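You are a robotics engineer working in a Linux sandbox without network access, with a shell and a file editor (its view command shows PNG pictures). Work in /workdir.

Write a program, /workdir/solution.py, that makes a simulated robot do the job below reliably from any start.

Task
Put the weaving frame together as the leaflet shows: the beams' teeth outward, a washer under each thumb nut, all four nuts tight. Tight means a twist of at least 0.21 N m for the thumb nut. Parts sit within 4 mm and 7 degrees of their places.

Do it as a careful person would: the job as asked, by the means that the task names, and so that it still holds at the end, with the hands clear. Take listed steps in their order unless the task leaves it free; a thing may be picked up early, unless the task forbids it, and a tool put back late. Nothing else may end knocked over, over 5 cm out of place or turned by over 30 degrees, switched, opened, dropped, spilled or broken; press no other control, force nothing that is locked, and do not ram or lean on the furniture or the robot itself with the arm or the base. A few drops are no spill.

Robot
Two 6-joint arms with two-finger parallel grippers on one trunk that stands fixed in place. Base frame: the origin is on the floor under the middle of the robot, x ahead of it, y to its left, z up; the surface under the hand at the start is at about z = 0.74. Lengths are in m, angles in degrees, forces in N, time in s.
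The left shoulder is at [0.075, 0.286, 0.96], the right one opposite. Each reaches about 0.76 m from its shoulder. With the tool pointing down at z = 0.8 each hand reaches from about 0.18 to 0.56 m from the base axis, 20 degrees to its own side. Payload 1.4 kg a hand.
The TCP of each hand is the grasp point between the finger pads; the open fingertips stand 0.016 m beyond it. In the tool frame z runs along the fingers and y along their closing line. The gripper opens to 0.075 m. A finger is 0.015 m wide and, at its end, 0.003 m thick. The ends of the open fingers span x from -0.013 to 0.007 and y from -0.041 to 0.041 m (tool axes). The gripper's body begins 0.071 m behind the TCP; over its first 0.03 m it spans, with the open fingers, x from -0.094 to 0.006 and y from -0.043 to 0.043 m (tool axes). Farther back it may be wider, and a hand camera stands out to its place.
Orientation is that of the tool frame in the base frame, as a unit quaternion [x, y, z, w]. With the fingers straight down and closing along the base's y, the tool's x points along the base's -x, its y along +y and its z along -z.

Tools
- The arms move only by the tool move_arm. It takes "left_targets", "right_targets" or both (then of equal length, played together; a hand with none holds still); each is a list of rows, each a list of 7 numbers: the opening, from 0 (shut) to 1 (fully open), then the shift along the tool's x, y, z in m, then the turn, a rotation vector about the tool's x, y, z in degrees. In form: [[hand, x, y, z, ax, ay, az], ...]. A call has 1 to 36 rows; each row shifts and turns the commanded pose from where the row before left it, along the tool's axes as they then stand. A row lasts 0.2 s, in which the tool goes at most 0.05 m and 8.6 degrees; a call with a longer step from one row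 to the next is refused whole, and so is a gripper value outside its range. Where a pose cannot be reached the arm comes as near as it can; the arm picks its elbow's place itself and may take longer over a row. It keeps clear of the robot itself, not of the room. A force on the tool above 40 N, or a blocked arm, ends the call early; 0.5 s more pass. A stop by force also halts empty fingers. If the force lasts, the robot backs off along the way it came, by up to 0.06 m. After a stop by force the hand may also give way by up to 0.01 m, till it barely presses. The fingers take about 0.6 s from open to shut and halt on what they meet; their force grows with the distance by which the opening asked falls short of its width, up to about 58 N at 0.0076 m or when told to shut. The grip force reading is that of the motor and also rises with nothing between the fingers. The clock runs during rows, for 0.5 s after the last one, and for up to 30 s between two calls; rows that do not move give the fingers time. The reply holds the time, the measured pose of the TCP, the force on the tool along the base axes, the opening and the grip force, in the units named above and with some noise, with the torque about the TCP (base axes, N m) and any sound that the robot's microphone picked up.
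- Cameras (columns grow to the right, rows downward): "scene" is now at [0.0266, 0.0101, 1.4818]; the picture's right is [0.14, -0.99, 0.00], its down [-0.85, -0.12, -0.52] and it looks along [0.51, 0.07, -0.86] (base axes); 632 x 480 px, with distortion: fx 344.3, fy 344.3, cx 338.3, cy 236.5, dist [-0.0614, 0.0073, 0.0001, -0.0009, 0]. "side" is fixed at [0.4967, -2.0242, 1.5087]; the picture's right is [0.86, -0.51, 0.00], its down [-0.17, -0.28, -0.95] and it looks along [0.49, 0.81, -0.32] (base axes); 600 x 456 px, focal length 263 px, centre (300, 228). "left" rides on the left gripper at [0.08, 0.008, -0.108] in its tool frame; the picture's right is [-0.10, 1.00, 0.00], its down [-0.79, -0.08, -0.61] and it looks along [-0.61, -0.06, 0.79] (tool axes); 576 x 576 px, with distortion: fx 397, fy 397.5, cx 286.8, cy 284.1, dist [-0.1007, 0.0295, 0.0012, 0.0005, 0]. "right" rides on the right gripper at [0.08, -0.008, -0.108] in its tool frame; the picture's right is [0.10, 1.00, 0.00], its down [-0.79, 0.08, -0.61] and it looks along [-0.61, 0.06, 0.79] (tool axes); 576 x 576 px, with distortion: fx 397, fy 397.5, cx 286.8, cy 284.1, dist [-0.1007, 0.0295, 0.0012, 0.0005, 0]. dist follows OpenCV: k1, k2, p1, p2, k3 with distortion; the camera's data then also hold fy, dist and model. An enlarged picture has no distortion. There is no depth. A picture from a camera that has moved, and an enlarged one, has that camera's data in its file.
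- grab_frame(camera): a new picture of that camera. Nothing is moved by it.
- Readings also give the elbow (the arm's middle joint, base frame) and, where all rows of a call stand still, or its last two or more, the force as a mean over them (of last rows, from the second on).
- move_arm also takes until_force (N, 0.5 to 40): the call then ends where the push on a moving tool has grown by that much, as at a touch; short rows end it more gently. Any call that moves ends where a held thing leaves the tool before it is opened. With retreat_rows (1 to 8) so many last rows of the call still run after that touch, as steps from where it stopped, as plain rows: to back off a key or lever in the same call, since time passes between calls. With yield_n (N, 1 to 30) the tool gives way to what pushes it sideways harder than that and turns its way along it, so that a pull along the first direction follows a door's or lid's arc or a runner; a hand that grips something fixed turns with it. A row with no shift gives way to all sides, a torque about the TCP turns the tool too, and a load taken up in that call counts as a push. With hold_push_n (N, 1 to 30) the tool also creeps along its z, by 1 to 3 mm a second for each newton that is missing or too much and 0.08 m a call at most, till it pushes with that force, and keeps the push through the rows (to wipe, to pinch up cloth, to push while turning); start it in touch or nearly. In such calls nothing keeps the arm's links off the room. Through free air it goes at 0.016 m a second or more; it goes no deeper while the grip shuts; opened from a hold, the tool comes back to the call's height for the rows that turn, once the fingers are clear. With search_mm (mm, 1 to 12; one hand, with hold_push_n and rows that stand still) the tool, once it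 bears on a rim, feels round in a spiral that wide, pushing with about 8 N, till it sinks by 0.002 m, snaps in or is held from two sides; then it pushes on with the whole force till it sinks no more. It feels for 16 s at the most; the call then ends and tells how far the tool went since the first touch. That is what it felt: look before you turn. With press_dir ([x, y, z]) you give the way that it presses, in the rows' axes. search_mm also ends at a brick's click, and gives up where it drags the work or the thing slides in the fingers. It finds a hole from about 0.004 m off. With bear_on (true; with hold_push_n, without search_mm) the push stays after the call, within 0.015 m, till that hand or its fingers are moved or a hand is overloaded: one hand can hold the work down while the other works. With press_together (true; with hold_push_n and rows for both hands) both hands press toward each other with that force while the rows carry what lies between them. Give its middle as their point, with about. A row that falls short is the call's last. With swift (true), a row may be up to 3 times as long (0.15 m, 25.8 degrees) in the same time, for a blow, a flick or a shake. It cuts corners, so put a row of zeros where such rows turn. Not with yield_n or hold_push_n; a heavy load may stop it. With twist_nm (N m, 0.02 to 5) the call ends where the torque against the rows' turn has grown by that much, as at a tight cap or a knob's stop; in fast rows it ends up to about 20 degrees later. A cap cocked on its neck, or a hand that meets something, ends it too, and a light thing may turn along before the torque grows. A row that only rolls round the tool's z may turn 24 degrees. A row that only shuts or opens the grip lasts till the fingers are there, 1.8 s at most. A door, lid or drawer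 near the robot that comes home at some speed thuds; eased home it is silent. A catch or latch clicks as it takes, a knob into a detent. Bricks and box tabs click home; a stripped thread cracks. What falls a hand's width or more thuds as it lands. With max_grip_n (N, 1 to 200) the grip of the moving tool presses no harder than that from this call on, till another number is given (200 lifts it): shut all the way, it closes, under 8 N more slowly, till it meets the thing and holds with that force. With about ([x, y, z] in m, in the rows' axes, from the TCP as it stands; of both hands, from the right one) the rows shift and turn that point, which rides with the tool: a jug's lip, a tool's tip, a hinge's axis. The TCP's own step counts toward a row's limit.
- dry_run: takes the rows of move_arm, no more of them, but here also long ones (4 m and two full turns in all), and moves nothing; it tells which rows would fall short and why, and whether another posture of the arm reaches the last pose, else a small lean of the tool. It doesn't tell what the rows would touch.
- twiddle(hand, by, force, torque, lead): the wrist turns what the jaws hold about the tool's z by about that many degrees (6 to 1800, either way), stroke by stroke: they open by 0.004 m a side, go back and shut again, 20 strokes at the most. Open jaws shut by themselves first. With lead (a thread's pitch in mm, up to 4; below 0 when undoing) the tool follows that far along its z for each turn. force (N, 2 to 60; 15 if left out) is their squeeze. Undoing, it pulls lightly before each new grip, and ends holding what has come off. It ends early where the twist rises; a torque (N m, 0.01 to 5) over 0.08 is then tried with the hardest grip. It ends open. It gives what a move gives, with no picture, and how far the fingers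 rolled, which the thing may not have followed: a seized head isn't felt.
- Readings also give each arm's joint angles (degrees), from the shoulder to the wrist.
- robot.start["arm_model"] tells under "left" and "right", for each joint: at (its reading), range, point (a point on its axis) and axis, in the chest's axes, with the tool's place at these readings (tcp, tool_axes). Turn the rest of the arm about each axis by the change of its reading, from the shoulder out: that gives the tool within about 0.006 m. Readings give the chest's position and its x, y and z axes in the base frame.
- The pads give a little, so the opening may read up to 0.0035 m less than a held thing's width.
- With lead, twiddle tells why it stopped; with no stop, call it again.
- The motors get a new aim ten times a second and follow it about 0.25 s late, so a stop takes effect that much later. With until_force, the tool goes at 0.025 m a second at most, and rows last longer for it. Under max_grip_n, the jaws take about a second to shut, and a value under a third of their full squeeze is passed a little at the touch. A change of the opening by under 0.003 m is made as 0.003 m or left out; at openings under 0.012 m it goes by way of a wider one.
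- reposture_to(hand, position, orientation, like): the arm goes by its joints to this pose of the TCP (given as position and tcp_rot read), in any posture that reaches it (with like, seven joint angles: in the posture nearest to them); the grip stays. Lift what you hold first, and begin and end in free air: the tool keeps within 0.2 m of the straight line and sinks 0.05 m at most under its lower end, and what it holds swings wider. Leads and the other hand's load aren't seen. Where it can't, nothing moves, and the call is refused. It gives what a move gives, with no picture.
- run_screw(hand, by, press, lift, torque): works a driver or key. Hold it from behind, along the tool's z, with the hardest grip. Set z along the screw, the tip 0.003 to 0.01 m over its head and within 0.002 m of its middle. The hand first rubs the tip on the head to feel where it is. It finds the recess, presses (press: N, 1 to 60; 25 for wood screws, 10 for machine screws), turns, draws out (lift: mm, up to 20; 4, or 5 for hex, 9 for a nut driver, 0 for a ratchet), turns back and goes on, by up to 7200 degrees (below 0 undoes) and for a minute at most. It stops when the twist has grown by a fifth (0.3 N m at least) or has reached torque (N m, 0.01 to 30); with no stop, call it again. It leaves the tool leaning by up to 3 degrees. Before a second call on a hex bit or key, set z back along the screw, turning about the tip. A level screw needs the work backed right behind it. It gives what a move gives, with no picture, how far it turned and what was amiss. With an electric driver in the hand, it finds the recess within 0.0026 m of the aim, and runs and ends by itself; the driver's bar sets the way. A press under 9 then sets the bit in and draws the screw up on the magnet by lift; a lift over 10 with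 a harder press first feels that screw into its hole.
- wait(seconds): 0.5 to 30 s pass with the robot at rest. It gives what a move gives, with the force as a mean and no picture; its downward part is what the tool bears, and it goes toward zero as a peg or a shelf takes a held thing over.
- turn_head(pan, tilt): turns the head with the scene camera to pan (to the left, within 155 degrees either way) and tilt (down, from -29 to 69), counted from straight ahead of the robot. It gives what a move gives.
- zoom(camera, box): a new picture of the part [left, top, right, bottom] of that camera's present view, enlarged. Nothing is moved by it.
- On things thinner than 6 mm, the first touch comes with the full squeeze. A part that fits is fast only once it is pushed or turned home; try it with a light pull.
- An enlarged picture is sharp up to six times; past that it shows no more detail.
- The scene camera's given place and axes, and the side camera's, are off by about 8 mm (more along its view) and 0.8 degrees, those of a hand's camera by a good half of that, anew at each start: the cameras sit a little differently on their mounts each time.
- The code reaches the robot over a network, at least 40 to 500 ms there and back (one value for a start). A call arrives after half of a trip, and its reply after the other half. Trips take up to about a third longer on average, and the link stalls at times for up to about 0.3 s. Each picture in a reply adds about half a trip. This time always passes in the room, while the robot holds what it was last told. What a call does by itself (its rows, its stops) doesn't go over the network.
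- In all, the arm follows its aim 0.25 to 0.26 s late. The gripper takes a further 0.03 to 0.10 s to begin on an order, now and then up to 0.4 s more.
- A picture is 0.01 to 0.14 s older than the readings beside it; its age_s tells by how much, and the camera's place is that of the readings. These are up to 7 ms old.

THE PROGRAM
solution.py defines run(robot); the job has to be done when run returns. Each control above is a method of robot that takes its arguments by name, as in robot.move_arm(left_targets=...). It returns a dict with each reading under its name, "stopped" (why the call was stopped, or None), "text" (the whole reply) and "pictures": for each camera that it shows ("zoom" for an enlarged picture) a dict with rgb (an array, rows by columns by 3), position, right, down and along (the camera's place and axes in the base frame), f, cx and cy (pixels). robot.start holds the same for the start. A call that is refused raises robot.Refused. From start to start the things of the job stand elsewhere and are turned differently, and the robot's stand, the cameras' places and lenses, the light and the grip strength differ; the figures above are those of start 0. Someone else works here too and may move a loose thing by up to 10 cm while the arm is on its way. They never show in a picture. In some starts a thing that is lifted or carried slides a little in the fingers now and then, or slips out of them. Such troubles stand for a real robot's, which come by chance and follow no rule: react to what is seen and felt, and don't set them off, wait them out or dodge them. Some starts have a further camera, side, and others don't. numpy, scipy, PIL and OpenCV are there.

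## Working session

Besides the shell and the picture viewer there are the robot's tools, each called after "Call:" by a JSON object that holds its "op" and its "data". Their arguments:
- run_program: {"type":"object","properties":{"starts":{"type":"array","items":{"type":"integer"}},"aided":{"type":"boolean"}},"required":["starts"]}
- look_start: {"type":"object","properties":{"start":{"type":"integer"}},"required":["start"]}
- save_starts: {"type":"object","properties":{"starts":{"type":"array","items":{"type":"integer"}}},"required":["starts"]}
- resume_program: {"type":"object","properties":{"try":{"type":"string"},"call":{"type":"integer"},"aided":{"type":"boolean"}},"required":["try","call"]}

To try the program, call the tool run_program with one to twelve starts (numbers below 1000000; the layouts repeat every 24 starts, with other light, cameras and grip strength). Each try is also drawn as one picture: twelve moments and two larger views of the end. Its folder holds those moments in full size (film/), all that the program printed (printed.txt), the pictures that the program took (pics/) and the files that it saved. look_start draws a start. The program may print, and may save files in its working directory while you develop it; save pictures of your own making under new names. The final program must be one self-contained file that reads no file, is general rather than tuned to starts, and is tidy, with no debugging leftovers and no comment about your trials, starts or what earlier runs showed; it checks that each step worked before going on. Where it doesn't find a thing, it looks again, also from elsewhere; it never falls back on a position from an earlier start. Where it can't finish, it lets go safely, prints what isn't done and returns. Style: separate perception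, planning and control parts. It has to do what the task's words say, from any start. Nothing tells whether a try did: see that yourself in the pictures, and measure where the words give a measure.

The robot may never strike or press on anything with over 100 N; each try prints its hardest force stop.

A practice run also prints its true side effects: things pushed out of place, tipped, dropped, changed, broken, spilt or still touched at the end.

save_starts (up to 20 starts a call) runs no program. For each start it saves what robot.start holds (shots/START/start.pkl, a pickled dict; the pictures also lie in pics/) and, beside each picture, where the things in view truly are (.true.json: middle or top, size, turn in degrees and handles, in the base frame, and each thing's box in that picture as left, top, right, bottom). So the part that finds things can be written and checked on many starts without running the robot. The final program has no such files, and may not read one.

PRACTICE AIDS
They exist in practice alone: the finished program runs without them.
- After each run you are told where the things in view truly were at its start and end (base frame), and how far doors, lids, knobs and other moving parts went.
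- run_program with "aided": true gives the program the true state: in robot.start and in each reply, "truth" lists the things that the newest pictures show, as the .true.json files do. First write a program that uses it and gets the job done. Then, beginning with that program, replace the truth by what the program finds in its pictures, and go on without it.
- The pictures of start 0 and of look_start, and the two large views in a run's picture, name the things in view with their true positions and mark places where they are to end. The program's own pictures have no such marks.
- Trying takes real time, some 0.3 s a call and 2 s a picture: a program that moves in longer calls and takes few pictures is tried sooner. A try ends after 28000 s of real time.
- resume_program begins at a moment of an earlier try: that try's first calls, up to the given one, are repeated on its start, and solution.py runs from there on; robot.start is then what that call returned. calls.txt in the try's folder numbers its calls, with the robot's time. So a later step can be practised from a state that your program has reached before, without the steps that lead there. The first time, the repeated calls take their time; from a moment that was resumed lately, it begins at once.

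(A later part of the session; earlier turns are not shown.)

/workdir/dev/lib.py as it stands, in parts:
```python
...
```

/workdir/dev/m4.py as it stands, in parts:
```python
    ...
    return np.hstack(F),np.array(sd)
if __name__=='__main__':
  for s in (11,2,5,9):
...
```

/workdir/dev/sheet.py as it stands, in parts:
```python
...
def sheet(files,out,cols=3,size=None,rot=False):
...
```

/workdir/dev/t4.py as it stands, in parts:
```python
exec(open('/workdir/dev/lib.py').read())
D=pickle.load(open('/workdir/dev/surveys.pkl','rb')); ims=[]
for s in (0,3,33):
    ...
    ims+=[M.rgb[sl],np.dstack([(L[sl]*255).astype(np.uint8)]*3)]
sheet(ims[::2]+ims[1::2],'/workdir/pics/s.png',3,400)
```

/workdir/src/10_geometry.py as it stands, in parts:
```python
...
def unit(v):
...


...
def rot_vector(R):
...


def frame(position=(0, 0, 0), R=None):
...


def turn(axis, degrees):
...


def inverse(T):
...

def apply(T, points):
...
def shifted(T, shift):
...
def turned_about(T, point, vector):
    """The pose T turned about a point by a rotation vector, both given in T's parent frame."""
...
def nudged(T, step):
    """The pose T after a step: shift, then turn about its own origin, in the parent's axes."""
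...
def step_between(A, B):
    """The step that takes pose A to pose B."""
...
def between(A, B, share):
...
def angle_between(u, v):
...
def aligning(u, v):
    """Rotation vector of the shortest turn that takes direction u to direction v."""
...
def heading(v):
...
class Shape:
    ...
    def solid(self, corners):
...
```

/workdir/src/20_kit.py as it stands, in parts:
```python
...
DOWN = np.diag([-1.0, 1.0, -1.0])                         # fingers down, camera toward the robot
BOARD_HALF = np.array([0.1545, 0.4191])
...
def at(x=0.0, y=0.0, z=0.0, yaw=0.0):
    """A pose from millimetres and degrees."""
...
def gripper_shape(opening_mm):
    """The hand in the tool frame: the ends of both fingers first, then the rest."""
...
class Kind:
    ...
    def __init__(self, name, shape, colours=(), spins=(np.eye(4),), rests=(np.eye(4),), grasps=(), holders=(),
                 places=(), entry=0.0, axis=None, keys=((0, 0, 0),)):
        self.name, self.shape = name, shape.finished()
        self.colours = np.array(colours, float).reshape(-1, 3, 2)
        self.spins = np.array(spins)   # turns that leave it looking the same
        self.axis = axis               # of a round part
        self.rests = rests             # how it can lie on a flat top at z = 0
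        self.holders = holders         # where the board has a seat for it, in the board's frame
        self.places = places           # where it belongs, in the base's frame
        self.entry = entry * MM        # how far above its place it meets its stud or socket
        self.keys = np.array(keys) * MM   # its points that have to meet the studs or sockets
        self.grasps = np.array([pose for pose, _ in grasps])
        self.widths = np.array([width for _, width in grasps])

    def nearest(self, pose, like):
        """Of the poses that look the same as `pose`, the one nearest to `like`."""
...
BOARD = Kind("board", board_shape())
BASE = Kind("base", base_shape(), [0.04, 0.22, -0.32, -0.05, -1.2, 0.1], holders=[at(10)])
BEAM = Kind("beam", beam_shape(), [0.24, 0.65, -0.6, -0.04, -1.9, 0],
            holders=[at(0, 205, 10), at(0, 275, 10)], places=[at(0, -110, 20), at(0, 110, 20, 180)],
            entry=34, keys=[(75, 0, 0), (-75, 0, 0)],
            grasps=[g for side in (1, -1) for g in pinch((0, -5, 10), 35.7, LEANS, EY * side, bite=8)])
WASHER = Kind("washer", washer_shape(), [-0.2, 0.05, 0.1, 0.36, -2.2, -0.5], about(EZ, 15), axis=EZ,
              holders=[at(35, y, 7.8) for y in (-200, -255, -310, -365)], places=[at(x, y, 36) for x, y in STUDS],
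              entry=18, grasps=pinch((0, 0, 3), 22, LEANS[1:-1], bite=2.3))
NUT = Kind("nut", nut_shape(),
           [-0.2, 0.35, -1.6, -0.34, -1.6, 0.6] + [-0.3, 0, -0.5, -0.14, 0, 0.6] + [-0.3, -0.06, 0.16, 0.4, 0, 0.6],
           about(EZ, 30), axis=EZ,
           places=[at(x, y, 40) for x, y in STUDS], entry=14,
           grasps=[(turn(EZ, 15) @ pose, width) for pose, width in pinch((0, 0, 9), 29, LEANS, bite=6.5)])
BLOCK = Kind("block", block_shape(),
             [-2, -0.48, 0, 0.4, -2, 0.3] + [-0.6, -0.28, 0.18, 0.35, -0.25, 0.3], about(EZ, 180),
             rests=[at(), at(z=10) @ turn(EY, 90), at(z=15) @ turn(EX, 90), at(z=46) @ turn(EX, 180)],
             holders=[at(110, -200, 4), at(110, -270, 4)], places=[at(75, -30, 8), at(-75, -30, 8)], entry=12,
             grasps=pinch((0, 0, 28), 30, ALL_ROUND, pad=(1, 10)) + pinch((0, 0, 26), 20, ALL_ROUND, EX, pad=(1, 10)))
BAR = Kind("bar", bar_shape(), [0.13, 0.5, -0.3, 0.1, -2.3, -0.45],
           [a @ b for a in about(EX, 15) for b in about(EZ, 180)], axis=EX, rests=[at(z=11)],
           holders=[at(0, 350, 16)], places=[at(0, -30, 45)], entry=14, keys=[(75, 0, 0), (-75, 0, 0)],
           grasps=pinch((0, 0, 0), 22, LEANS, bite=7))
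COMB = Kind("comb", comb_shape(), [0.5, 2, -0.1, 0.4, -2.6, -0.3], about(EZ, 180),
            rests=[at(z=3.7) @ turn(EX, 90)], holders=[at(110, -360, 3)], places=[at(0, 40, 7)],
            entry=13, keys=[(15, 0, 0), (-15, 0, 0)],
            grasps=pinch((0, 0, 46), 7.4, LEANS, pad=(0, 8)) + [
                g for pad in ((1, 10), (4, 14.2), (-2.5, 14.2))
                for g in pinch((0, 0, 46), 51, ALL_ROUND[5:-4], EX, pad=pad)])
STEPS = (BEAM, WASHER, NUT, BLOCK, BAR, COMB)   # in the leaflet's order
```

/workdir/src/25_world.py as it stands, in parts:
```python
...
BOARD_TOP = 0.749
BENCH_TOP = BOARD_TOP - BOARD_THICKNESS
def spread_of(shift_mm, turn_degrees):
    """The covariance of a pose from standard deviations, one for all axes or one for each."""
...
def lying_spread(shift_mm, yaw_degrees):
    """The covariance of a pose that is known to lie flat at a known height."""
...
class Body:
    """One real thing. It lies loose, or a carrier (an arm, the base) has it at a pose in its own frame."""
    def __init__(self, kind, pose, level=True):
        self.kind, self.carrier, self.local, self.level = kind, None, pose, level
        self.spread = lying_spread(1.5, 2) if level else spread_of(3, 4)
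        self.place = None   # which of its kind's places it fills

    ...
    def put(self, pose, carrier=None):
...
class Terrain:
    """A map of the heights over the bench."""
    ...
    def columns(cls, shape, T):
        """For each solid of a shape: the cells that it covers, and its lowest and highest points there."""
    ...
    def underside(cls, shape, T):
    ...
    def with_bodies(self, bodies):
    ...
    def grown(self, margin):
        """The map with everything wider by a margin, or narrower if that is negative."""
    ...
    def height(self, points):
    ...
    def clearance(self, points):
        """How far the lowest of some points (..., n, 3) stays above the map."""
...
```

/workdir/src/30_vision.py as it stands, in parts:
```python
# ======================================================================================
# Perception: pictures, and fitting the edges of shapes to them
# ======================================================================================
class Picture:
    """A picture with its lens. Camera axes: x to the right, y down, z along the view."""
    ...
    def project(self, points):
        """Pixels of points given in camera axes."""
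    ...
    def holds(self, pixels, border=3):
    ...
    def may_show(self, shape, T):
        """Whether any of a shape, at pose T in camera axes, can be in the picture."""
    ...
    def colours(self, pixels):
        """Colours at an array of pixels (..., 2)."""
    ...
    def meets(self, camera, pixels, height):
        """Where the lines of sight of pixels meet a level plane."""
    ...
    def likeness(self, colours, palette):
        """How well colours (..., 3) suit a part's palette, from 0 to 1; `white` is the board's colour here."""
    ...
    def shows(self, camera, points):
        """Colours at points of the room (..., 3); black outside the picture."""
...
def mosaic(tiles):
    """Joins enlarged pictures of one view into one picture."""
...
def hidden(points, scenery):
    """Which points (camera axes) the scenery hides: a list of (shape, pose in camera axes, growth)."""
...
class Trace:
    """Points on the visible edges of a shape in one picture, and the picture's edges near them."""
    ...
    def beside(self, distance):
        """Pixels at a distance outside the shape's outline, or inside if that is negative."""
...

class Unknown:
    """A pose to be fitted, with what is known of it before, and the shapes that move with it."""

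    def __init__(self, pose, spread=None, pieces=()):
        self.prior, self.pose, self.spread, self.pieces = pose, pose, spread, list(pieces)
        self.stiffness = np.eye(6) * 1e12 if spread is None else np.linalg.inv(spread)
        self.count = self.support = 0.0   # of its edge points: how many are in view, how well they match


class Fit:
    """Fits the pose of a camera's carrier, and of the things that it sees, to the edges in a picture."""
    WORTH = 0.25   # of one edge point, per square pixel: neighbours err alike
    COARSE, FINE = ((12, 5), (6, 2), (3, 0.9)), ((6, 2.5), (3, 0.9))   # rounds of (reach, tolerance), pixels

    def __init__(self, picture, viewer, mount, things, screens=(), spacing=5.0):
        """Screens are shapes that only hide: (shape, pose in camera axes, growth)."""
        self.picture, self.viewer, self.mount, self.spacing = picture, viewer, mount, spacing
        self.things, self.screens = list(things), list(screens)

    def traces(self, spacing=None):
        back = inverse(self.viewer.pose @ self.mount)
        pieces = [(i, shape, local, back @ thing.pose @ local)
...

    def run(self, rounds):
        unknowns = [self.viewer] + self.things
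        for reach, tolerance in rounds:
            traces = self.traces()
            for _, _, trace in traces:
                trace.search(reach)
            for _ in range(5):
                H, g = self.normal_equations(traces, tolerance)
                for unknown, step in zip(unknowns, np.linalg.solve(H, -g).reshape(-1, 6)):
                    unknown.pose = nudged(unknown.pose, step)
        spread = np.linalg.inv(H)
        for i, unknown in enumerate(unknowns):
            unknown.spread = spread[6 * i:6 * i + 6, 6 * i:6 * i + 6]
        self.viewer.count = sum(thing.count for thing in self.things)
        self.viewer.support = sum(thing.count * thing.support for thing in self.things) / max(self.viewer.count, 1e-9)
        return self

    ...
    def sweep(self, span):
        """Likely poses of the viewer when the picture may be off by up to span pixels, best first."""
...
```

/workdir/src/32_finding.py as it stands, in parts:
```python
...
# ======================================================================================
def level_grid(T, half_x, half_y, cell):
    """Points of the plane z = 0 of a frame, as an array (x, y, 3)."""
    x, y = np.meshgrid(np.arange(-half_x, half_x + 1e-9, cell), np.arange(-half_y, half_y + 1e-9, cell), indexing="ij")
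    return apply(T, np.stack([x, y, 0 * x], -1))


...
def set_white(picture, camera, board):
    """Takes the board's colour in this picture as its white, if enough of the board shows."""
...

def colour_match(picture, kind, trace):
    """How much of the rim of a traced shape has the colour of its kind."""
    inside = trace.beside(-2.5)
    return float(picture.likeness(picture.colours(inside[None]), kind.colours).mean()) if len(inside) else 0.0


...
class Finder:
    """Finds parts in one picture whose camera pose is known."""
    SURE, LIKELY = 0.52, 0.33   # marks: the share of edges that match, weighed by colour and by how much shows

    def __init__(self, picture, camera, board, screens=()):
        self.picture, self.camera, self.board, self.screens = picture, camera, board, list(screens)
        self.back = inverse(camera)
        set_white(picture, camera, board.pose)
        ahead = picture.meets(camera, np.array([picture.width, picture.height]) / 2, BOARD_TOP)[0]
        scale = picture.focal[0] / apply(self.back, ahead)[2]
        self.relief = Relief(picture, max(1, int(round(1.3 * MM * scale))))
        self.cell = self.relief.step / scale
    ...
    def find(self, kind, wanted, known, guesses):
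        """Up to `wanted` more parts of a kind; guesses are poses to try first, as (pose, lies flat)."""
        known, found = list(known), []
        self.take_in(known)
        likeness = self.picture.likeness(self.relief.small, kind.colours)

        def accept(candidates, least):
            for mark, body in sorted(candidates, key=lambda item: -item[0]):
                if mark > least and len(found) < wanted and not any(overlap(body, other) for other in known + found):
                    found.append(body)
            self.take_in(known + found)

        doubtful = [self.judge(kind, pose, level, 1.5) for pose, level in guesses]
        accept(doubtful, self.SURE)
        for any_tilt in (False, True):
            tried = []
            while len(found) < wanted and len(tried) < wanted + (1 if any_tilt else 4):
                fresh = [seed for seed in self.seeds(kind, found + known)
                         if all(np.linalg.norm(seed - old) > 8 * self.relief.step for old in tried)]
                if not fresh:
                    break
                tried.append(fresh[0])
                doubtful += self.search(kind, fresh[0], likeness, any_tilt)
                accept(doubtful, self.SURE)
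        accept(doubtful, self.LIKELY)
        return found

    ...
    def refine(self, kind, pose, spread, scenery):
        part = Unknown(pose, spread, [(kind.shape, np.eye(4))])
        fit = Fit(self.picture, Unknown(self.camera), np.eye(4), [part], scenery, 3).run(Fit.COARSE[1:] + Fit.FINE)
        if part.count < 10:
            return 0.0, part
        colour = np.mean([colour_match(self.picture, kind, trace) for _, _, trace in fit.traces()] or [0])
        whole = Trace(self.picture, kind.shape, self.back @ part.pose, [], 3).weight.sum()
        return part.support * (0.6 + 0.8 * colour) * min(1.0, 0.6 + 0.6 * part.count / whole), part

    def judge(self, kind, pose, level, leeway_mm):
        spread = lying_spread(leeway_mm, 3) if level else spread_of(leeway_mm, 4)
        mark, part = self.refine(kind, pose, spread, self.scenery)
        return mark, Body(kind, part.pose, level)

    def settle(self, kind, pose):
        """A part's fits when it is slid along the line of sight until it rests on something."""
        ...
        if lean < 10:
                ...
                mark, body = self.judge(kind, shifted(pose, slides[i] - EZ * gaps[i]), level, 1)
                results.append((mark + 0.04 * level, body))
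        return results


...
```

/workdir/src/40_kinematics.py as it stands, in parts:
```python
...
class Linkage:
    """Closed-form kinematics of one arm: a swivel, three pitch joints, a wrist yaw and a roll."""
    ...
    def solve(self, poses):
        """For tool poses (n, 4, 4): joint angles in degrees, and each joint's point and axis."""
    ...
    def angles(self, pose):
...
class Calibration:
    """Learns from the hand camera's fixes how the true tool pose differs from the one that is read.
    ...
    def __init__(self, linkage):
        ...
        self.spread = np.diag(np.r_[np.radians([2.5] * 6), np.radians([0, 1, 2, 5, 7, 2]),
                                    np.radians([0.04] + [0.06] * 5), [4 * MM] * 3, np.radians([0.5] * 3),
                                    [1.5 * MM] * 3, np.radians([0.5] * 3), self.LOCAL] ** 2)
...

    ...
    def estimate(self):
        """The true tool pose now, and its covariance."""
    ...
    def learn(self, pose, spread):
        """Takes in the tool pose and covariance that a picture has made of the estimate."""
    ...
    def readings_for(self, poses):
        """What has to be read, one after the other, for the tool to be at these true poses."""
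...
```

```bash
cd /workdir; python3 - <<'E'
s=open('/workdir/src/20_kit.py').read()
s=s.replace("places=(), entry=0.0, axis=None, keys=((0, 0, 0),)):","places=(), entry=0.0, axis=None, keys=((0, 0, 0),), contrast=0.6):")
s=s.replace("        self.spins = np.array(spins) ","        self.contrast = contrast       # the share of its edges that a picture usually shows\n        self.spins = np.array(spins) ")
s=s.replace("holders=[at(10)])","holders=[at(10)], contrast=0.82)").replace("entry=34, keys","contrast=0.85, entry=34, keys").replace("entry=18, grasps","contrast=0.82, entry=18, grasps")
open('/workdir/src/20_kit.py','w').write(s)
s=open('/workdir/src/32_finding.py').read()
s=s.replace('''        part = Unknown(pose, spread, [(kind.shape, np.eye(4))])
        fit = Fit(self.picture, Unknown(self.camera), np.eye(4), [part], scenery, 3).run(Fit.COARSE[1:] + Fit.FINE)
        if part.count < 10:
            return 0.0, part
        colour = np.mean([colour_match(self.picture, kind, trace) for _, _, trace in fit.traces()] or [0])
        whole = Trace(self.picture, kind.shape, self.back @ part.pose, [], 3).weight.sum()
        return part.support * (0.6 + 0.8 * colour) * min(1.0, 0.6 + 0.6 * part.count / whole), part''','''        part = Unknown(pose, spread, [(kind.shape, np.eye(4))])
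        Fit(self.picture, Unknown(self.camera), np.eye(4), [part], scenery, 3).run(rounds(6) * 2)
        whole = Trace(self.picture, kind.shape, self.back @ part.pose, [], 3).weight.sum()
        return mark_of(part, kind, self.picture) * min(1.0, 0.6 + 0.6 * part.count / max(whole, 1)), part''')
s=s.replace('''def colour_match(picture, kind, trace):
    """How much of the rim of a traced shape has the colour of its kind."""
    inside = trace.beside(-2.5)
    return float(picture.likeness(picture.colours(inside[None]), kind.colours).mean()) if len(inside) else 0.0
''','''def mark_of(part, kind, picture):
    """How well a fitted part agrees with the picture in edges and colour: about 1 if it is really there."""
    if part.count < 10 or not len(part.rim):
        return 0.0
    colour = picture.likeness(picture.colours(part.rim[None]), kind.colours).mean()
    return float(part.support * (0.6 + 0.8 * colour) / kind.contrast)
''')
s=s.replace('''    SURE, LIKELY = 0.52, 0.33   # marks: the share of edges that match, weighed by colour and by how much shows
''','').replace("self.SURE","SURE").replace("self.LIKELY","LIKELY").replace("def level_grid","SURE, LIKELY = 0.85, 0.6   # marks of a fit\n\n\ndef level_grid")
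s=s.replace('''        return mark, Body(kind, part.pose, level)''','''        body = Body(kind, part.pose, level)
        if not level:
            sight = unit(body.middle - self.camera[:3, 3]) * 6 * MM
            body.spread[:3, :3] += np.outer(sight, sight)
        return mark, body''').replace("results.append((mark + 0.04 * level, body))","results.append((mark + 0.06 * level, body))")
open('/workdir/src/32_finding.py','w').write(s)
s=open('/workdir/src/25_world.py').read()
s=s.replace("lying_spread(1.5, 2) if level else spread_of(3, 4)","lying_spread(1, 1.5) if level else spread_of(1.5, 4)")
s+='''

class Scene:
    """The board, the base and the parts as last seen, and what else stands on the bench."""

    def __init__(self):
        self.board = self.base = None
        self.parts = []
        self.surroundings = Terrain()

    def loose(self, kind=None):
        return [p for p in self.parts if p.carrier is None and kind in (None, p.kind)]

    def seated(self, kind=None):
        return [p for p in self.parts if p.place is not None and kind in (None, p.kind)]

    def vacant(self, kind):
        return [i for i in range(len(kind.places)) if all(p.place != i for p in self.seated(kind))]

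    def place_pose(self, kind, place):
        return self.base.pose @ kind.places[place]

    def terrain(self, without=()):
        bodies = [self.board, self.base] + self.loose() + self.seated()
        return self.surroundings.with_bodies([b for b in bodies if b is not None and b not in without])


def offset_from(kind, pose, goal):
    """How far a part is from a goal: its key points' largest distance sideways, their heights, its angle."""
    goal = kind.nearest(goal, pose)
    apart = apply(pose, kind.keys) - apply(goal, kind.keys)
    return np.linalg.norm(apart[:, :2], axis=1).max(), apart[:, 2], gap(pose, goal)[1]
'''
open('/workdir/src/25_world.py','w').write(s)
s=open('/workdir/src/30_vision.py').read()
s=s.replace('''    COARSE, FINE = ((12, 5), (6, 2), (3, 0.9)), ((6, 2.5), (3, 0.9))   # rounds of (reach, tolerance), pixels
''','')
s=s.replace('''class Unknown:''','''def rounds(doubt):
    """The (reach, tolerance) in pixels of each round of a fit that may start off by so many pixels."""
    reach = min(max(doubt, 6.0), 36.0)
    return [(r, r / 2.4) for r in reach / 2.0 ** np.arange(4) if r > 4.4] + [(3, 0.9)]


class Unknown:''')
s=s.replace("how well they match\n","how well they match\n        self.rim = np.zeros((0, 2))       # pixels just inside its outline\n")
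s=s.replace("def run(self, rounds):","def run(self, schedule):").replace("for reach, tolerance in rounds:","for reach, tolerance in schedule:")
s=s.replace('''        self.viewer.count = sum(''','''        for i, thing in enumerate(self.things):
            thing.rim = np.concatenate([np.zeros((0, 2))] + [trace.beside(-2.5) for j, _, trace in traces if j == i])
        self.viewer.count = sum(''')
open('/workdir/src/30_vision.py','w').write(s)
s=open('/workdir/src/40_kinematics.py').read()
s=s.replace("[4 * MM] * 3, np.radians([0.5] * 3),","[8 * MM] * 3, np.radians([0.5, 0.5, 1]),")
open('/workdir/src/40_kinematics.py','w').write(s)
E
cat > src/34_tracking.py <<'E'
# ======================================================================================
# Perception: keeping the scene and the hands up to date
# ======================================================================================
class Setback(Exception):
    """A step has not worked out; the scene has to be looked over again."""


def obstacles(picture, camera, scene):
    """A height map of what stands beside and behind the board: wherever the bench's own colour is hidden."""
    terrain = Terrain()
    cells = np.stack(np.mgrid[0:Terrain.SIZE[0]:2, 0:Terrain.SIZE[1]:2], -1) * Terrain.CELL + Terrain.CORNER
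    points = np.insert(cells, 2, BENCH_TOP, axis=2)
    local = apply(inverse(scene.board.pose), points)
    beyond = (np.abs(local[..., :2]) - BOARD_HALF).max(-1)
    logs = np.log(picture.shows(camera, points) + 3)
    tint = logs[..., [0, 2]] - logs[..., 1:2]
    bench = np.median(tint[(beyond > 0.01) & (beyond < 0.03)], 0)
    hidden_bench = (np.linalg.norm(tint - bench, axis=2) > 0.17) & (beyond > 0.012) & (local[..., 0] > -0.12)
    for part in scene.parts:
        outline = picture.meets(camera, picture.project(apply(inverse(camera) @ part.pose, part.kind.shape.corners)), BENCH_TOP)
        hull = cv2.convexHull(((outline[:, 1::-1] - Terrain.CORNER[::-1]) / Terrain.CELL / 2).astype(np.int32))
        hidden_bench &= cv2.fillConvexPoly(np.ones(beyond.shape, np.uint8), hull, 0) > 0
    taken = cv2.morphologyEx(hidden_bench.astype(np.uint8), cv2.MORPH_OPEN, np.ones((7, 7))) > 0
    behind = (local[..., 0] > BOARD_HALF[0]) & (np.abs(local[..., 1]) < BOARD_HALF[1]) | (local[..., 0] > 0.3)
    heights = BENCH_TOP + taken * np.where(behind, 0.36, 0.09)
    heights[(cells[..., 0] < 0.12) & (np.abs(cells[..., 1]) < 0.17)] = 1.3   # the robot's own trunk
    terrain.heights[:] = np.kron(heights, np.ones((2, 2)))
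    return terrain


def finger_mount(pictures, mount):
    """The hand camera's pose in the tool frame, corrected by where the open fingertips show in its pictures."""
    lens = pictures[0]
    grey = np.sort([picture.smooth.max(2) for picture in pictures], axis=0)[-2]
    tips = np.array([[5.5, -38.8, 16], [5.5, 38.8, 16]]) * MM
    roots = np.array([[0, -42, -40], [0, 42, -40]]) * MM
    back, rays = inverse(mount), []
    for tip, root in zip(tips, roots):
        expected, neck, inside = lens.project(apply(back, [tip, tip * [1, 1.05, 0], root]))
        ahead = unit(expected - neck)
        across = np.array([ahead[1], -ahead[0]])
        along, aside = np.arange(-70, 50, 0.2), np.arange(-50, 50, 0.2)
        grid = expected + along[:, None, None] * ahead + aside[:, None] * across
        patch = cv2.remap(grey, grid.astype(np.float32), None, cv2.INTER_LINEAR)
        level = (np.percentile(patch, 5) + np.percentile(patch, 80)) / 2
        labels = cv2.connectedComponents((patch < level).astype(np.uint8))[1]
        finger = labels == np.bincount(labels[0], labels[0] > 0).argmax()
        end = np.flatnonzero(finger.any(1)).max()
        section = aside[finger[max(end - 14, 0)]]
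        if end > len(along) - 5 or not 5 < np.ptp(section) < 14:
            return None
        rays.append(unit(lens.rays(expected + along[end] * ahead + section.mean() * across)[0]) @ mount[:3, :3].T)
    planes = [np.eye(3) - np.outer(ray, ray) for ray in rays]
    position = np.linalg.solve(sum(planes), sum(plane @ tip for plane, tip in zip(planes, tips)))
    return frame(position, mount[:3, :3]) if np.linalg.norm(position - mount[:3, 3]) < 0.025 else None


class Eyes:
    """Takes pictures and brings the scene and the arms' calibration up to date with them."""
    TILE = np.array([158, 120])

    def __init__(self, robot, scene, arms):
        self.robot, self.scene, self.arms = robot, scene, arms

    def picture(self, camera, box=None):
        if box is None:
            return self.robot.grab_frame(camera=camera)["pictures"][camera]
        return self.robot.zoom(camera=camera, box=[int(edge) for edge in box])["pictures"]["zoom"]

    def find_board(self):
        """Turns the head to the board and fixes the board's pose, which all else is measured against."""
        for pan, tilt in ((8, 57), (35, 55), (-25, 55), (8, 40)):
            self.robot.turn_head(pan=pan, tilt=tilt)
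            picture = Picture(self.picture("scene"))
            rough = find_board(picture)
            for pose in () if rough is None else (rough, rough @ turn(EZ, 180)):
                board = Unknown(pose, lying_spread(20, 2), [(BOARD.shape, np.eye(4))])
                viewer = Unknown(picture.read_pose, spread_of(9, 0.8))
                Fit(picture, viewer, np.eye(4), [board], spacing=3).run(rounds(12))
                if board.support > 0.42:
                    self.scene.board = Body(BOARD, board.pose)
                    self.robot.turn_head(pan=heading(board.pose[:3, 3] - viewer.pose[:3, 3]), tilt=57)
                    return
        raise Setback("the board is not in sight")

    def survey(self):
        """Finds the base and all loose parts with the scene camera."""
        scene = self.scene
        whole = Picture(self.picture("scene"))
        board = Unknown(scene.board.pose, None, [(BOARD.shape, np.eye(4))])
        viewer = Unknown(whole.read_pose, spread_of(12, 1))
        Fit(whole, viewer, np.eye(4), [board], spacing=3).run(rounds(20))
        region = level_grid(scene.board.pose @ at(10), 0.23, 0.55, 0.01).reshape(-1, 3)
        pixels = whole.project(apply(inverse(viewer.pose), region))
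        low, high = np.maximum(pixels.min(0), 0), np.minimum(pixels.max(0), [whole.width, whole.height])
        counts = np.ceil((high - low - 8) / (self.TILE - 8)).astype(int)
        corners = itertools.product(*(np.linspace(a, b, n) for a, b, n in zip(low, high - self.TILE, counts)))
        close = mosaic([self.picture("scene", np.r_[corner, corner + self.TILE]) for corner in corners])
        Fit(close, viewer, np.eye(4), [board]).run(rounds(12))
        if board.support < 0.35:
            raise Setback("the board does not show where it was")
        finder = Finder(close, viewer.pose, scene.board)
        self.find_base(finder)
        earlier = scene.loose()
        scene.parts = [part for part in scene.parts if part not in earlier]
        self.find_parts(finder, earlier)
        scene.surroundings = obstacles(whole, viewer.pose, scene)

    def find_base(self, finder):
        scene = self.scene
        guess = scene.board.pose @ BASE.holders[0] if scene.base is None else scene.base.pose
        found = finder.find(BASE, 1, [], [(guess, True)])
        if not found:
            raise Setback("the base is not in sight")
        scene.base = scene.base or found[0]
        scene.base.local, scene.base.spread = found[0].local, found[0].spread

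    def find_parts(self, finder, earlier=(), kinds=(BEAM, COMB, BAR, BLOCK, NUT, WASHER)):
        """Adds to the scene the missing parts that a finder can see."""
        scene = self.scene
        for kind in kinds:
            wanted = len(kind.places) - sum(part.kind is kind for part in scene.parts)
            guesses = [(part.pose, part.level) for part in earlier if part.kind is kind]
            guesses += [(scene.board.pose @ holder, True) for holder in kind.holders]
            guesses += [(scene.place_pose(kind, place), True) for place in scene.vacant(kind)]
            if wanted:
                scene.parts += finder.find(kind, wanted, [scene.base] + scene.loose() + scene.seated(), guesses)

    def screens(self, arm, camera):
        """What hides the bench from a hand's camera: the hands, and what this one holds."""
        screens = [(arm.shape, inverse(arm.mount), 2.5 * MM)]
        screens += [(other.shape, inverse(camera) @ other.pose, 6 * MM) for other in self.arms if other is not arm]
        if arm.load is not None:
            screens.append((arm.load.kind.shape, inverse(arm.mount) @ arm.load.local, 1.5 * MM))
        return screens

    def look(self, arm, focus=None, zoom=1.0, pressing=False):
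        """Takes a picture with a hand's camera, enlarged about the focus, and goes over it."""
        box = None
        if zoom > 1:
            half = arm.lens.width / zoom / 2
            middle = arm.lens.project(apply(inverse(arm.pose @ arm.mount), focus.middle[None]))[0]
            middle = np.clip(middle, half, arm.lens.width - half)
            box = np.r_[middle - half, middle + half]
        return self.go_over(arm, Picture(self.picture(arm.side, box)), focus, pressing)

    def go_over(self, arm, picture, focus=None, pressing=False):
        """Updates the hand, its load and the things in its picture; returns the focus's mark.

        A hand that presses on something bends, so the arm's calibration does not learn from it.
        """
        scene = self.scene
        tool, spread = arm.calibration.estimate()
        spread = spread + spread_of(2, 0.5) * pressing
        bodies = [scene.board, scene.base] + scene.loose() + [p for p in scene.seated() if p is focus]
        bodies = [b for b in bodies if b in (scene.board, scene.base)
                  or picture.may_show(b.kind.shape, inverse(tool @ arm.mount) @ b.pose)]

        def prepared(start):
            things = [Unknown(b.pose, self.leeway(b, b is focus), [(b.kind.shape, np.eye(4))]) for b in bodies]
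            things[1].pieces += [(p.kind.shape, p.local) for p in scene.seated() if p is not focus]
            viewer = Unknown(tool, spread)
            viewer.pose = start
            return Fit(picture, viewer, arm.mount, things, self.screens(arm, start @ arm.mount))

        doubt = 3 * picture.focal[0] / 0.17 * math.sqrt(np.trace(spread[:3, :3]) / 3 + (0.8 * MM) ** 2)
        fit = prepared(tool).run(rounds(doubt))
        if doubt > 25 or fit.viewer.support < 0.33:
            starts = prepared(tool).sweep(min(max(2 * doubt, 40), 130))[:3]
            fit = max([fit] + [prepared(start).run(rounds(14)) for start in starts], key=lambda f: f.viewer.support)
        if fit.viewer.support < 0.25 and fit.viewer.count > 40:
            raise Setback(f"the {arm.side} hand's picture does not match the scene")
        if not pressing:
            arm.calibration.learn(fit.viewer.pose, fit.viewer.spread)
        arm.bend = step_between(arm.calibration.estimate()[0], fit.viewer.pose)
        camera = fit.viewer.pose @ arm.mount
        picture.white = arm.lens.white
        set_white(picture, camera, scene.board.pose)
        arm.lens.white, arm.view = picture.white, picture
        marks = {}
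        for body, thing in zip(bodies[1:], fit.things[1:]):
            marks[body] = thing.support / 0.5 if body is scene.base else mark_of(thing, body.kind, picture)
            if marks[body] > LIKELY:
                body.put(thing.pose, body.carrier)
                body.spread = thing.spread
        if arm.load is not None:
            marks[arm.load] = self.fit_load(arm, picture, camera)
        return marks.get(focus, 0.0)

    @staticmethod
    def leeway(body, in_focus):
        """The covariance that a body's pose starts a fit with."""
        if body.kind is BOARD:
            return None
        shift = 3 if body.kind is BAR else 1 if in_focus else 0.2
        turning = math.degrees(shift * MM / body.kind.shape.radius)
        return body.spread + (lying_spread if body.level else spread_of)(shift, turning)

    def fit_load(self, arm, picture, camera):
        """Updates how the load sits in the fingers, where it may have slid; returns its mark."""
        load, scene = arm.load, self.scene
        screens = [(arm.shape, inverse(arm.mount), 0.8 * MM)]
        screens += [(b.kind.shape, inverse(camera) @ b.pose, -0.2 * MM) for b in [scene.board, scene.base] + scene.seated()]

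        def fitted(spread, doubt_mm):
            part = Unknown(load.local, spread, [(load.kind.shape, np.eye(4))])
            Fit(picture, Unknown(np.eye(4)), arm.mount, [part], screens, 3).run(rounds(doubt_mm * picture.focal[0] / 140))
            return part

        steady = fitted(load.spread + spread_of((0.2, 0.2, 0.2), 0.4), 3)
        slid = fitted(spread_of((5, 0.6, 5), (2, 10, 2)), 9)
        part = slid if slid.support > steady.support + 0.03 else steady
        mark = mark_of(part, load.kind, picture)
        if mark > LIKELY:
            load.local, load.spread = part.pose, part.spread
        return mark

    def find_again(self, arm, part):
        """Searches a hand's last picture for a loose part that is not as it was thought to be."""
        scene, camera = self.scene, arm.pose @ arm.mount
        finder = Finder(arm.view, camera, scene.board, self.screens(arm, camera))
        others = [scene.base] + [p for p in scene.loose() + scene.seated() if p is not part]
        found = finder.find(part.kind, 1, others, [(part.pose, part.level)])
        if not found:
            raise Setback(f"a {part.kind.name} is not where it was")
        part.local, part.level, part.spread = found[0].local, found[0].level, found[0].spread
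E
cat > src/50_planning.py <<'E'
# ======================================================================================
# Planning: grasps, stopovers for regrasping, and paths
# ======================================================================================
SPARE = 5 * MM   # between each open finger and a part


@functools.lru_cache(maxsize=None)
def hand_points(opening_mm):
    """Points all over the hand, in the tool frame: those of the fingers' ends, and the rest."""
    def cover(solid, spacing):
        axes = [np.linspace(a, b, int((b - a) / spacing) + 2) for a, b in zip(solid.corners.min(0), solid.corners.max(0))]
        grid = np.stack(np.meshgrid(*axes), -1).reshape(-1, 3)
        return grid[np.abs(solid.distance(grid) + spacing / 2) <= spacing / 2 + 1e-6]

    solids = gripper_shape(opening_mm).solids
    ends = [(a + (b - a) * share) for solid in solids[:2] for tip, neck in [solid.corners.reshape(2, 4, 3)]
            for side in (0, 1) for across in np.linspace(0, 1, 5) for share in (0, 0.08, 0.17, 0.28, 0.42, 0.6, 0.8)
            for a, b in [[face[side] + (face[side + 2] - face[side]) * across for face in (tip, neck)]]]
    camera = [(82 + x, y, -113 + z) for x in (-15, 0, 15) for y in (-22, 0, 22) for z in (-15, 0, 15)]
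    camera += [(x, 0, -108) for x in range(10, 70, 10)]
    rest = [cover(solid, 0.009) for solid in solids[2:4]] + [cover(solid, 0.018) for solid in solids[4:]]
    return np.array(ends), np.concatenate(rest + [s.corners for s in solids[2:]] + [np.array(camera) * MM])


def placed(poses, points):
    """Points (m, 3) of a frame, for each of its poses (n, 4, 4)."""
    return points @ poses[:, :3, :3].transpose(0, 2, 1) + poses[:, None, :3, 3]


def way_out(tool):
    """The direction in which a hand leaves a grasp: upward, between its fingers."""
    return unit(EZ - tool[:3, 1] * tool[2, 1])


class Move:
    """One carry: an arm takes a part with a grasp, to one of its places or else to a stopover."""

    def __init__(self, cost, arm, part, grasp, spin, place=None, stopover=None):
        self.cost, self.arm, self.part, self.place, self.stopover = cost, arm, part, place, stopover
        self.grasp, self.width = part.kind.spins[spin] @ part.kind.grasps[grasp], part.kind.widths[grasp]


class Planner:
    """Plans for one part, among everything else on the bench."""
    REGRASP = 6.0   # the cost of a stopover

    def __init__(self, scene, arms, part, ignoring=()):
        self.scene, self.arms, self.part, self.kind = scene, arms, part, part.kind
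        self.terrain = scene.terrain([part, *ignoring])
        self.tight, self.roomy, self.wide = (self.terrain.grown(m * MM) for m in (1.5, 4.5, 7.5))

    def costs(self, arm, tools, widths):
        """What each tool pose costs an arm: infinite if it is out of reach or the hand would hit something."""
        lean = np.degrees(np.arccos(np.clip(-tools[:, 2, 2], -1, 1)))
        slant = np.degrees(np.arcsin(np.minimum(np.abs(tools[:, 2, 1]), 1)))
        costs = np.where((lean < 57) & (slant < 36), (lean / 28) ** 2 + (slant / 16) ** 2, np.inf)
        live = np.flatnonzero(np.isfinite(costs))
        above = tools[live]
        above[:, 2, 3] += 0.06
        margin = np.minimum(arm.linkage.margin(tools[live]), arm.linkage.margin(above) + 2)
        costs[live] += np.where(margin > 5, np.maximum(16 - margin, 0) / 5, np.inf)
        for width in np.unique(widths):
            live = np.flatnonzero(np.isfinite(costs) & (widths == width))
            ends, rest = hand_points(round((width + 2 * SPARE) / MM))
            ends = placed(tools[live], np.r_[ends, hand_points(round(width / MM))[0]])
            fits = self.tight.clearance(ends) > 0.3 * MM
            costs[live] += np.where(fits, 1.5 * (self.roomy.clearance(ends) < 0.3 * MM), np.inf)
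            live = live[fits]
            room = self.wide.clearance(placed(tools[live], rest))
            sight = placed(tools[live], np.linspace((0.015, 0, -0.008), arm.mount[:3, 3], 24))
            costs[live] += np.where(room > 3 * MM, np.maximum(1 - room / 0.012, 0), np.inf)
            costs[live] += 2.0 * (self.terrain.clearance(sight) < 0)
        return costs

    def options(self, poses):
        """For the part at each pose: the cost of each grasp for each arm (pose, arm, grasp), and its best spin."""
        kind = self.kind
        tools = np.array(poses)[:, None, None] @ kind.spins[:, None] @ kind.grasps
        widths = np.broadcast_to(kind.widths, tools.shape[:3]).ravel()
        costs = np.stack([self.costs(arm, tools.reshape(-1, 4, 4), widths).reshape(tools.shape[:3])
                          for arm in self.arms], 1)
        return costs.min(2), costs.argmin(2)

    def covered(self):
        """Whether something lies over the part."""
        inner = self.terrain.grown(-Terrain.CELL)
        return any((inner.heights[tuple(cells.T)] > top + 2 * MM).sum() > 3
                   for cells, _, top in Terrain.columns(self.kind.shape, self.part.pose)
                   if len(cells) and top.max() > self.part.middle[2])

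    def stopovers(self, near, count=9):
        """Poses in which the part can lie free on the board, near a point, and a cost for each."""
        flat = (np.abs(self.terrain.heights - BOARD_TOP) < 0.3 * MM).astype(np.uint8)
        free = cv2.distanceTransform((self.terrain.heights < BOARD_TOP + MM).astype(np.uint8), cv2.DIST_L2, 3) * Terrain.CELL
        inland = cv2.distanceTransform(flat, cv2.DIST_L2, 3) * Terrain.CELL
        cells = np.argwhere((inland > 0.02) & (free > 0.026))[::23]
        spots = cells * Terrain.CELL + Terrain.CORNER
        penalty = 2 * np.maximum(1 - np.minimum(free, inland + 0.015)[tuple(cells.T)] / 0.05, 0)
        penalty += 3 * np.linalg.norm(spots - near, axis=1)
        chosen = []
        for i in np.argsort(penalty):
            if len(chosen) < count and all(np.linalg.norm(spots[i] - spots[j]) > 0.05 for j in chosen):
                chosen.append(i)
        poses, costs = [], []
        for rest in self.kind.rests[:3]:
            period = 180 if len(self.kind.spins) > 1 and (rest[2, 2] > 0.5) else 360
            for yaw in [0] if self.kind in (WASHER, NUT) else range(0, period, 30):
                pose = self.scene.board.pose @ turn(EZ, yaw) @ rest
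                pose = shifted(pose, np.r_[(0.4, 0) - apply(pose, self.kind.shape.centre)[:2], 0])
                under = Terrain.underside(self.kind.shape, pose)[::3]
                for i in chosen:
                    shift = np.r_[spots[i] - (0.4, 0), 0]
                    on_board = self.terrain.height(under + shift) > BOARD_TOP - MM
                    if self.wide.height(under + shift).max() < BOARD_TOP + MM and on_board.mean() > 0.9:
                        poses.append(shifted(pose, shift))
                        costs.append(penalty[i] + 1.0 * (rest is not self.kind.rests[0]))
        return poses, np.array(costs)

    def place_free(self, place):
        """Whether no loose part lies in the way of a place."""
        goal = self.scene.place_pose(self.kind, place)
        others = Terrain().with_bodies([p for p in self.scene.loose() if p is not self.part])
        return others.clearance(Terrain.underside(self.kind.shape, goal)) > 0

    def to_place(self, places):
        """The first move of the cheapest way to one of these places, or None."""
        places = [place for place in places if self.place_free(place)]
        if not places or self.covered():
            return None
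        (start,), (spins,) = self.options([self.part.pose])
        goals = self.options([self.scene.place_pose(self.kind, place) for place in places])[0]

        def move(totals, **where):
            index, arm, grasp = np.unravel_index(totals.argmin(), totals.shape)
            where = {name: choices[index] for name, choices in where.items()}
            return Move(totals.min(), self.arms[arm], self.part, grasp, spins[arm, grasp], **where)

        best = move(start + goals, place=places)
        if best.cost > self.REGRASP + 1 and np.isfinite(start).any():
            poses, extra = self.stopovers((self.scene.base.middle[0] - 0.08, 0.0))
            if poses:
                stops = self.options(poses)[0].astype(np.float32)
                onward = (stops + goals.min(0)).min((1, 2)) + extra + self.REGRASP
                second = (stops + onward[:, None, None]).min(0)
                onward = np.minimum(onward, (stops + second).min((1, 2)) + extra + self.REGRASP)
                best = min(best, move(start + stops + onward[:, None, None], stopover=poses), key=lambda m: m.cost)
        return best if np.isfinite(best.cost) else None

    def aside(self):
        """The cheapest move that takes the part out of the way, or None."""
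        if self.covered():
            return None
        poses, extra = self.stopovers(self.part.middle[:2] - (0.1, 0), 14)
        away = [i for i, pose in enumerate(poses) if np.linalg.norm(pose[:2, 3] - self.part.middle[:2]) > 0.05]
        if not away:
            return None
        (start,), (spins,) = self.options([self.part.pose])
        totals = start + self.options([poses[i] for i in away])[0] + extra[away, None, None]
        index, arm, grasp = np.unravel_index(totals.argmin(), totals.shape)
        move = Move(totals.min(), self.arms[arm], self.part, grasp, spins[arm, grasp], stopover=poses[away[index]])
        return move if np.isfinite(move.cost) else None

    def setting_down(self, arm, goals, width):
        """For the part as it sits in a hand: the cheapest of the poses that look like one of the goals, or None."""
        poses = (np.array(goals)[:, None] @ self.kind.spins).reshape(-1, 4, 4)
        tools = poses @ inverse(arm.load.local)
        tools[:, 2, 3] += 1.5 * MM
        costs = self.costs(arm, tools, np.full(len(tools), width))
        return poses[costs.argmin()] if np.isfinite(costs.min()) else None


def next_move(scene, arms, kind):
    """The next carry toward filling a kind's places, if need be one that clears the way; None if there is none."""
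    places, parts = scene.vacant(kind), scene.loose(kind)
    moves = [move for part in parts for move in [Planner(scene, arms, part).to_place(places)] if move]
    if moves:
        return min(moves, key=lambda move: move.cost)
    spots = [part.middle for part in parts] + [scene.place_pose(kind, place)[:3, 3] for place in places]
    distances = {other: min(other.kind.shape.distance(apply(inverse(other.pose), spots))[i] for i in range(len(spots))
                            if i >= len(parts) or parts[i] is not other) for other in scene.loose()}
    for other in sorted(distances, key=distances.get):
        move = Planner(scene, arms, other).aside() if distances[other] < 0.07 else None
        if move:
            return move
    return None


def path(arm, goal, terrain):
    """True tool poses that lead an arm to a goal, as low as the terrain allows; None if there is no way."""
    linkage, start = arm.linkage, arm.pose
    points = np.concatenate(hand_points(round(arm.grip / MM)))
    if arm.load is not None:
        points = np.r_[points, apply(inverse(start), Terrain.underside(arm.load.kind.shape, arm.load.pose)[::7])]
    terrain = terrain.grown(0.012)
    first, last = linkage.angles(start), linkage.angles(goal)
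    drawn_in = [np.r_[angles[0], 10, 100, 68, 0, angles[5]] for angles in (first, (first + last) / 2, last)]
    for vias in ([], drawn_in[1:2], drawn_in[::2]):
        poses = [start]
        for a, b in itertools.pairwise([first, *vias, last]):
            steps = int(np.abs(b - a).max() / 3.5) + 1
            poses += [linkage.pose(a + (b - a) * (i + 1) / steps) for i in range(steps)]
        poses = np.array(poses)
        lift = np.maximum(0.012 - terrain.clearance(placed(poses, points)), 0)
        reach = np.arange(len(poses))
        poses[:, 2, 3] += np.array([lift[np.abs(reach - i) <= 3].max() for i in reach])
        if lift.max() < 0.13 and linkage.margin(poses).min() > min(0, linkage.margin(start)[0] - 1):
            return [poses[0], *poses, poses[-1], goal]
    return None
E
cat > src/60_control.py <<'E'
# ======================================================================================
# Control: the arms
# ======================================================================================
FULL_OPENING = 0.075


class Arm:
    """One arm. Its poses are true ones; the calibration turns them into what the robot is told."""

    def __init__(self, robot, side):
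        self.robot, self.side, start = robot, side, robot.start
        self.linkage = Linkage(start["arm_model"][side], np.array(start["chest position"], float))
        self.calibration = Calibration(self.linkage)
        self.grip = FULL_OPENING   # the opening that is asked for
        self.load = self.view = None
        self.note(start)
        self.lens = Picture(start["pictures"][side])
        self.mount = inverse(self.reading) @ self.lens.read_pose

    def note(self, reply):
        position, quaternion = reply[f"{self.side}_position"], reply[f"{self.side}_tcp_rot"]
        self.reading = frame(position, Rotation.from_quat(quaternion).as_matrix())
        self.opening, self.stopped = reply[f"{self.side}_opening"], reply["stopped"]
        self.calibration.follow(self.reading)
        self.bend = np.zeros(6)   # by which a touch is seen to hold the tool off its calibrated pose

    @property
    def pose(self):
        return nudged(self.calibration.estimate()[0], self.bend)

    @property
    def shape(self):
        return gripper_shape(round(self.opening / MM * 2) / 2)

    def send(self, rows, **options):
        for first in range(0, len(rows), 36):
            self.note(self.robot.move_arm(**{f"{self.side}_targets": rows[first:first + 36]}, **options))
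            if self.stopped:
                return

    def follow(self, poses, step=0.03, degrees=7.5, **options):
        """Moves through true poses, in rows no longer than the given step and turn."""
        rows, last = [], self.reading
        for reading in self.calibration.readings_for(poses):
            distance, angle = gap(last, reading)
            count = int(max(distance / step, angle / degrees)) + 1
            for a, b in itertools.pairwise(between(last, reading, i / count) for i in range(count + 1)):
                change = inverse(a) @ b
                turning = np.degrees(rot_vector(change[:3, :3]))
                rows.append([self.grip / FULL_OPENING, *change[:3, 3].tolist(), *turning.tolist()])
            last = reading
        self.send(rows, **options)

    def glide(self, goal, within=None, step=0.012, **options):
        """Moves straight to a pose; with `within`, it then corrects itself until the readings are that near."""
        self.follow([goal], step, **options)
        for _ in range(0 if within is None or self.stopped else 3):
            distance, angle = gap(self.pose, goal)
            if distance < within and angle < 0.35:
                break
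            self.follow([goal])

    def travel(self, goal, terrain):
        poses = path(self, goal, terrain)
        if poses is None:
            raise Setback(f"the {self.side} hand has no free way")
        self.follow(poses)
        if self.stopped or gap(self.pose, goal)[0] > 0.015:
            raise Setback(f"the {self.side} hand did not get there ({self.stopped})")

    def set_grip(self, opening, force=None):
        self.grip = min(opening, FULL_OPENING)
        options = {} if force is None else {"max_grip_n": force}
        self.send([[self.grip / FULL_OPENING, 0, 0, 0, 0, 0, 0]] * (1 if force is None else 2), **options)
E
cat > src/65_handling.py <<'E'
# ======================================================================================
# Control: taking, setting down and seating parts
# ======================================================================================
class Hands:
    """Carries out moves, checking each stage by eye."""
    GRIP = 30   # N

    def __init__(self, scene, arms, eyes):
        self.scene, self.arms, self.eyes = scene, arms, eyes

    def park(self, arm):
        """Swings an arm out to its side, clear of the other arm and of the scene camera's view."""
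        side = 1 if arm.side == "left" else -1
        goal = frame((0.12, 0.51 * side, 1.0), turn(EZ, 60 * side)[:3, :3] @ DOWN)
        if gap(arm.pose, goal)[0] > 0.04:
            arm.travel(goal, self.scene.terrain())

    def bring(self, arm, goal):
        """Takes one arm to a pose, with the other one out of its way."""
        for other in self.arms:
            if other is not arm:
                self.park(other)
        arm.travel(goal, self.scene.terrain())

    def calibrate(self, arm):
        """Finds where an arm's camera sits and how the arm errs, from a few views of the board."""
        side = 1 if arm.side == "left" else -1
        views = ((-70, 200, 130, 0, 0), (-60, 110, 110, 25, -30), (-20, 250, 115, 15, 35), (-90, 170, 100, -10, -50),
                 (-30, 160, 105, 30, 0))   # x, y, z (mm, board frame), lean and yaw (degrees)
        for attempt in range(3):
            shots = []
            for x, y, z, lean, yaw in views:
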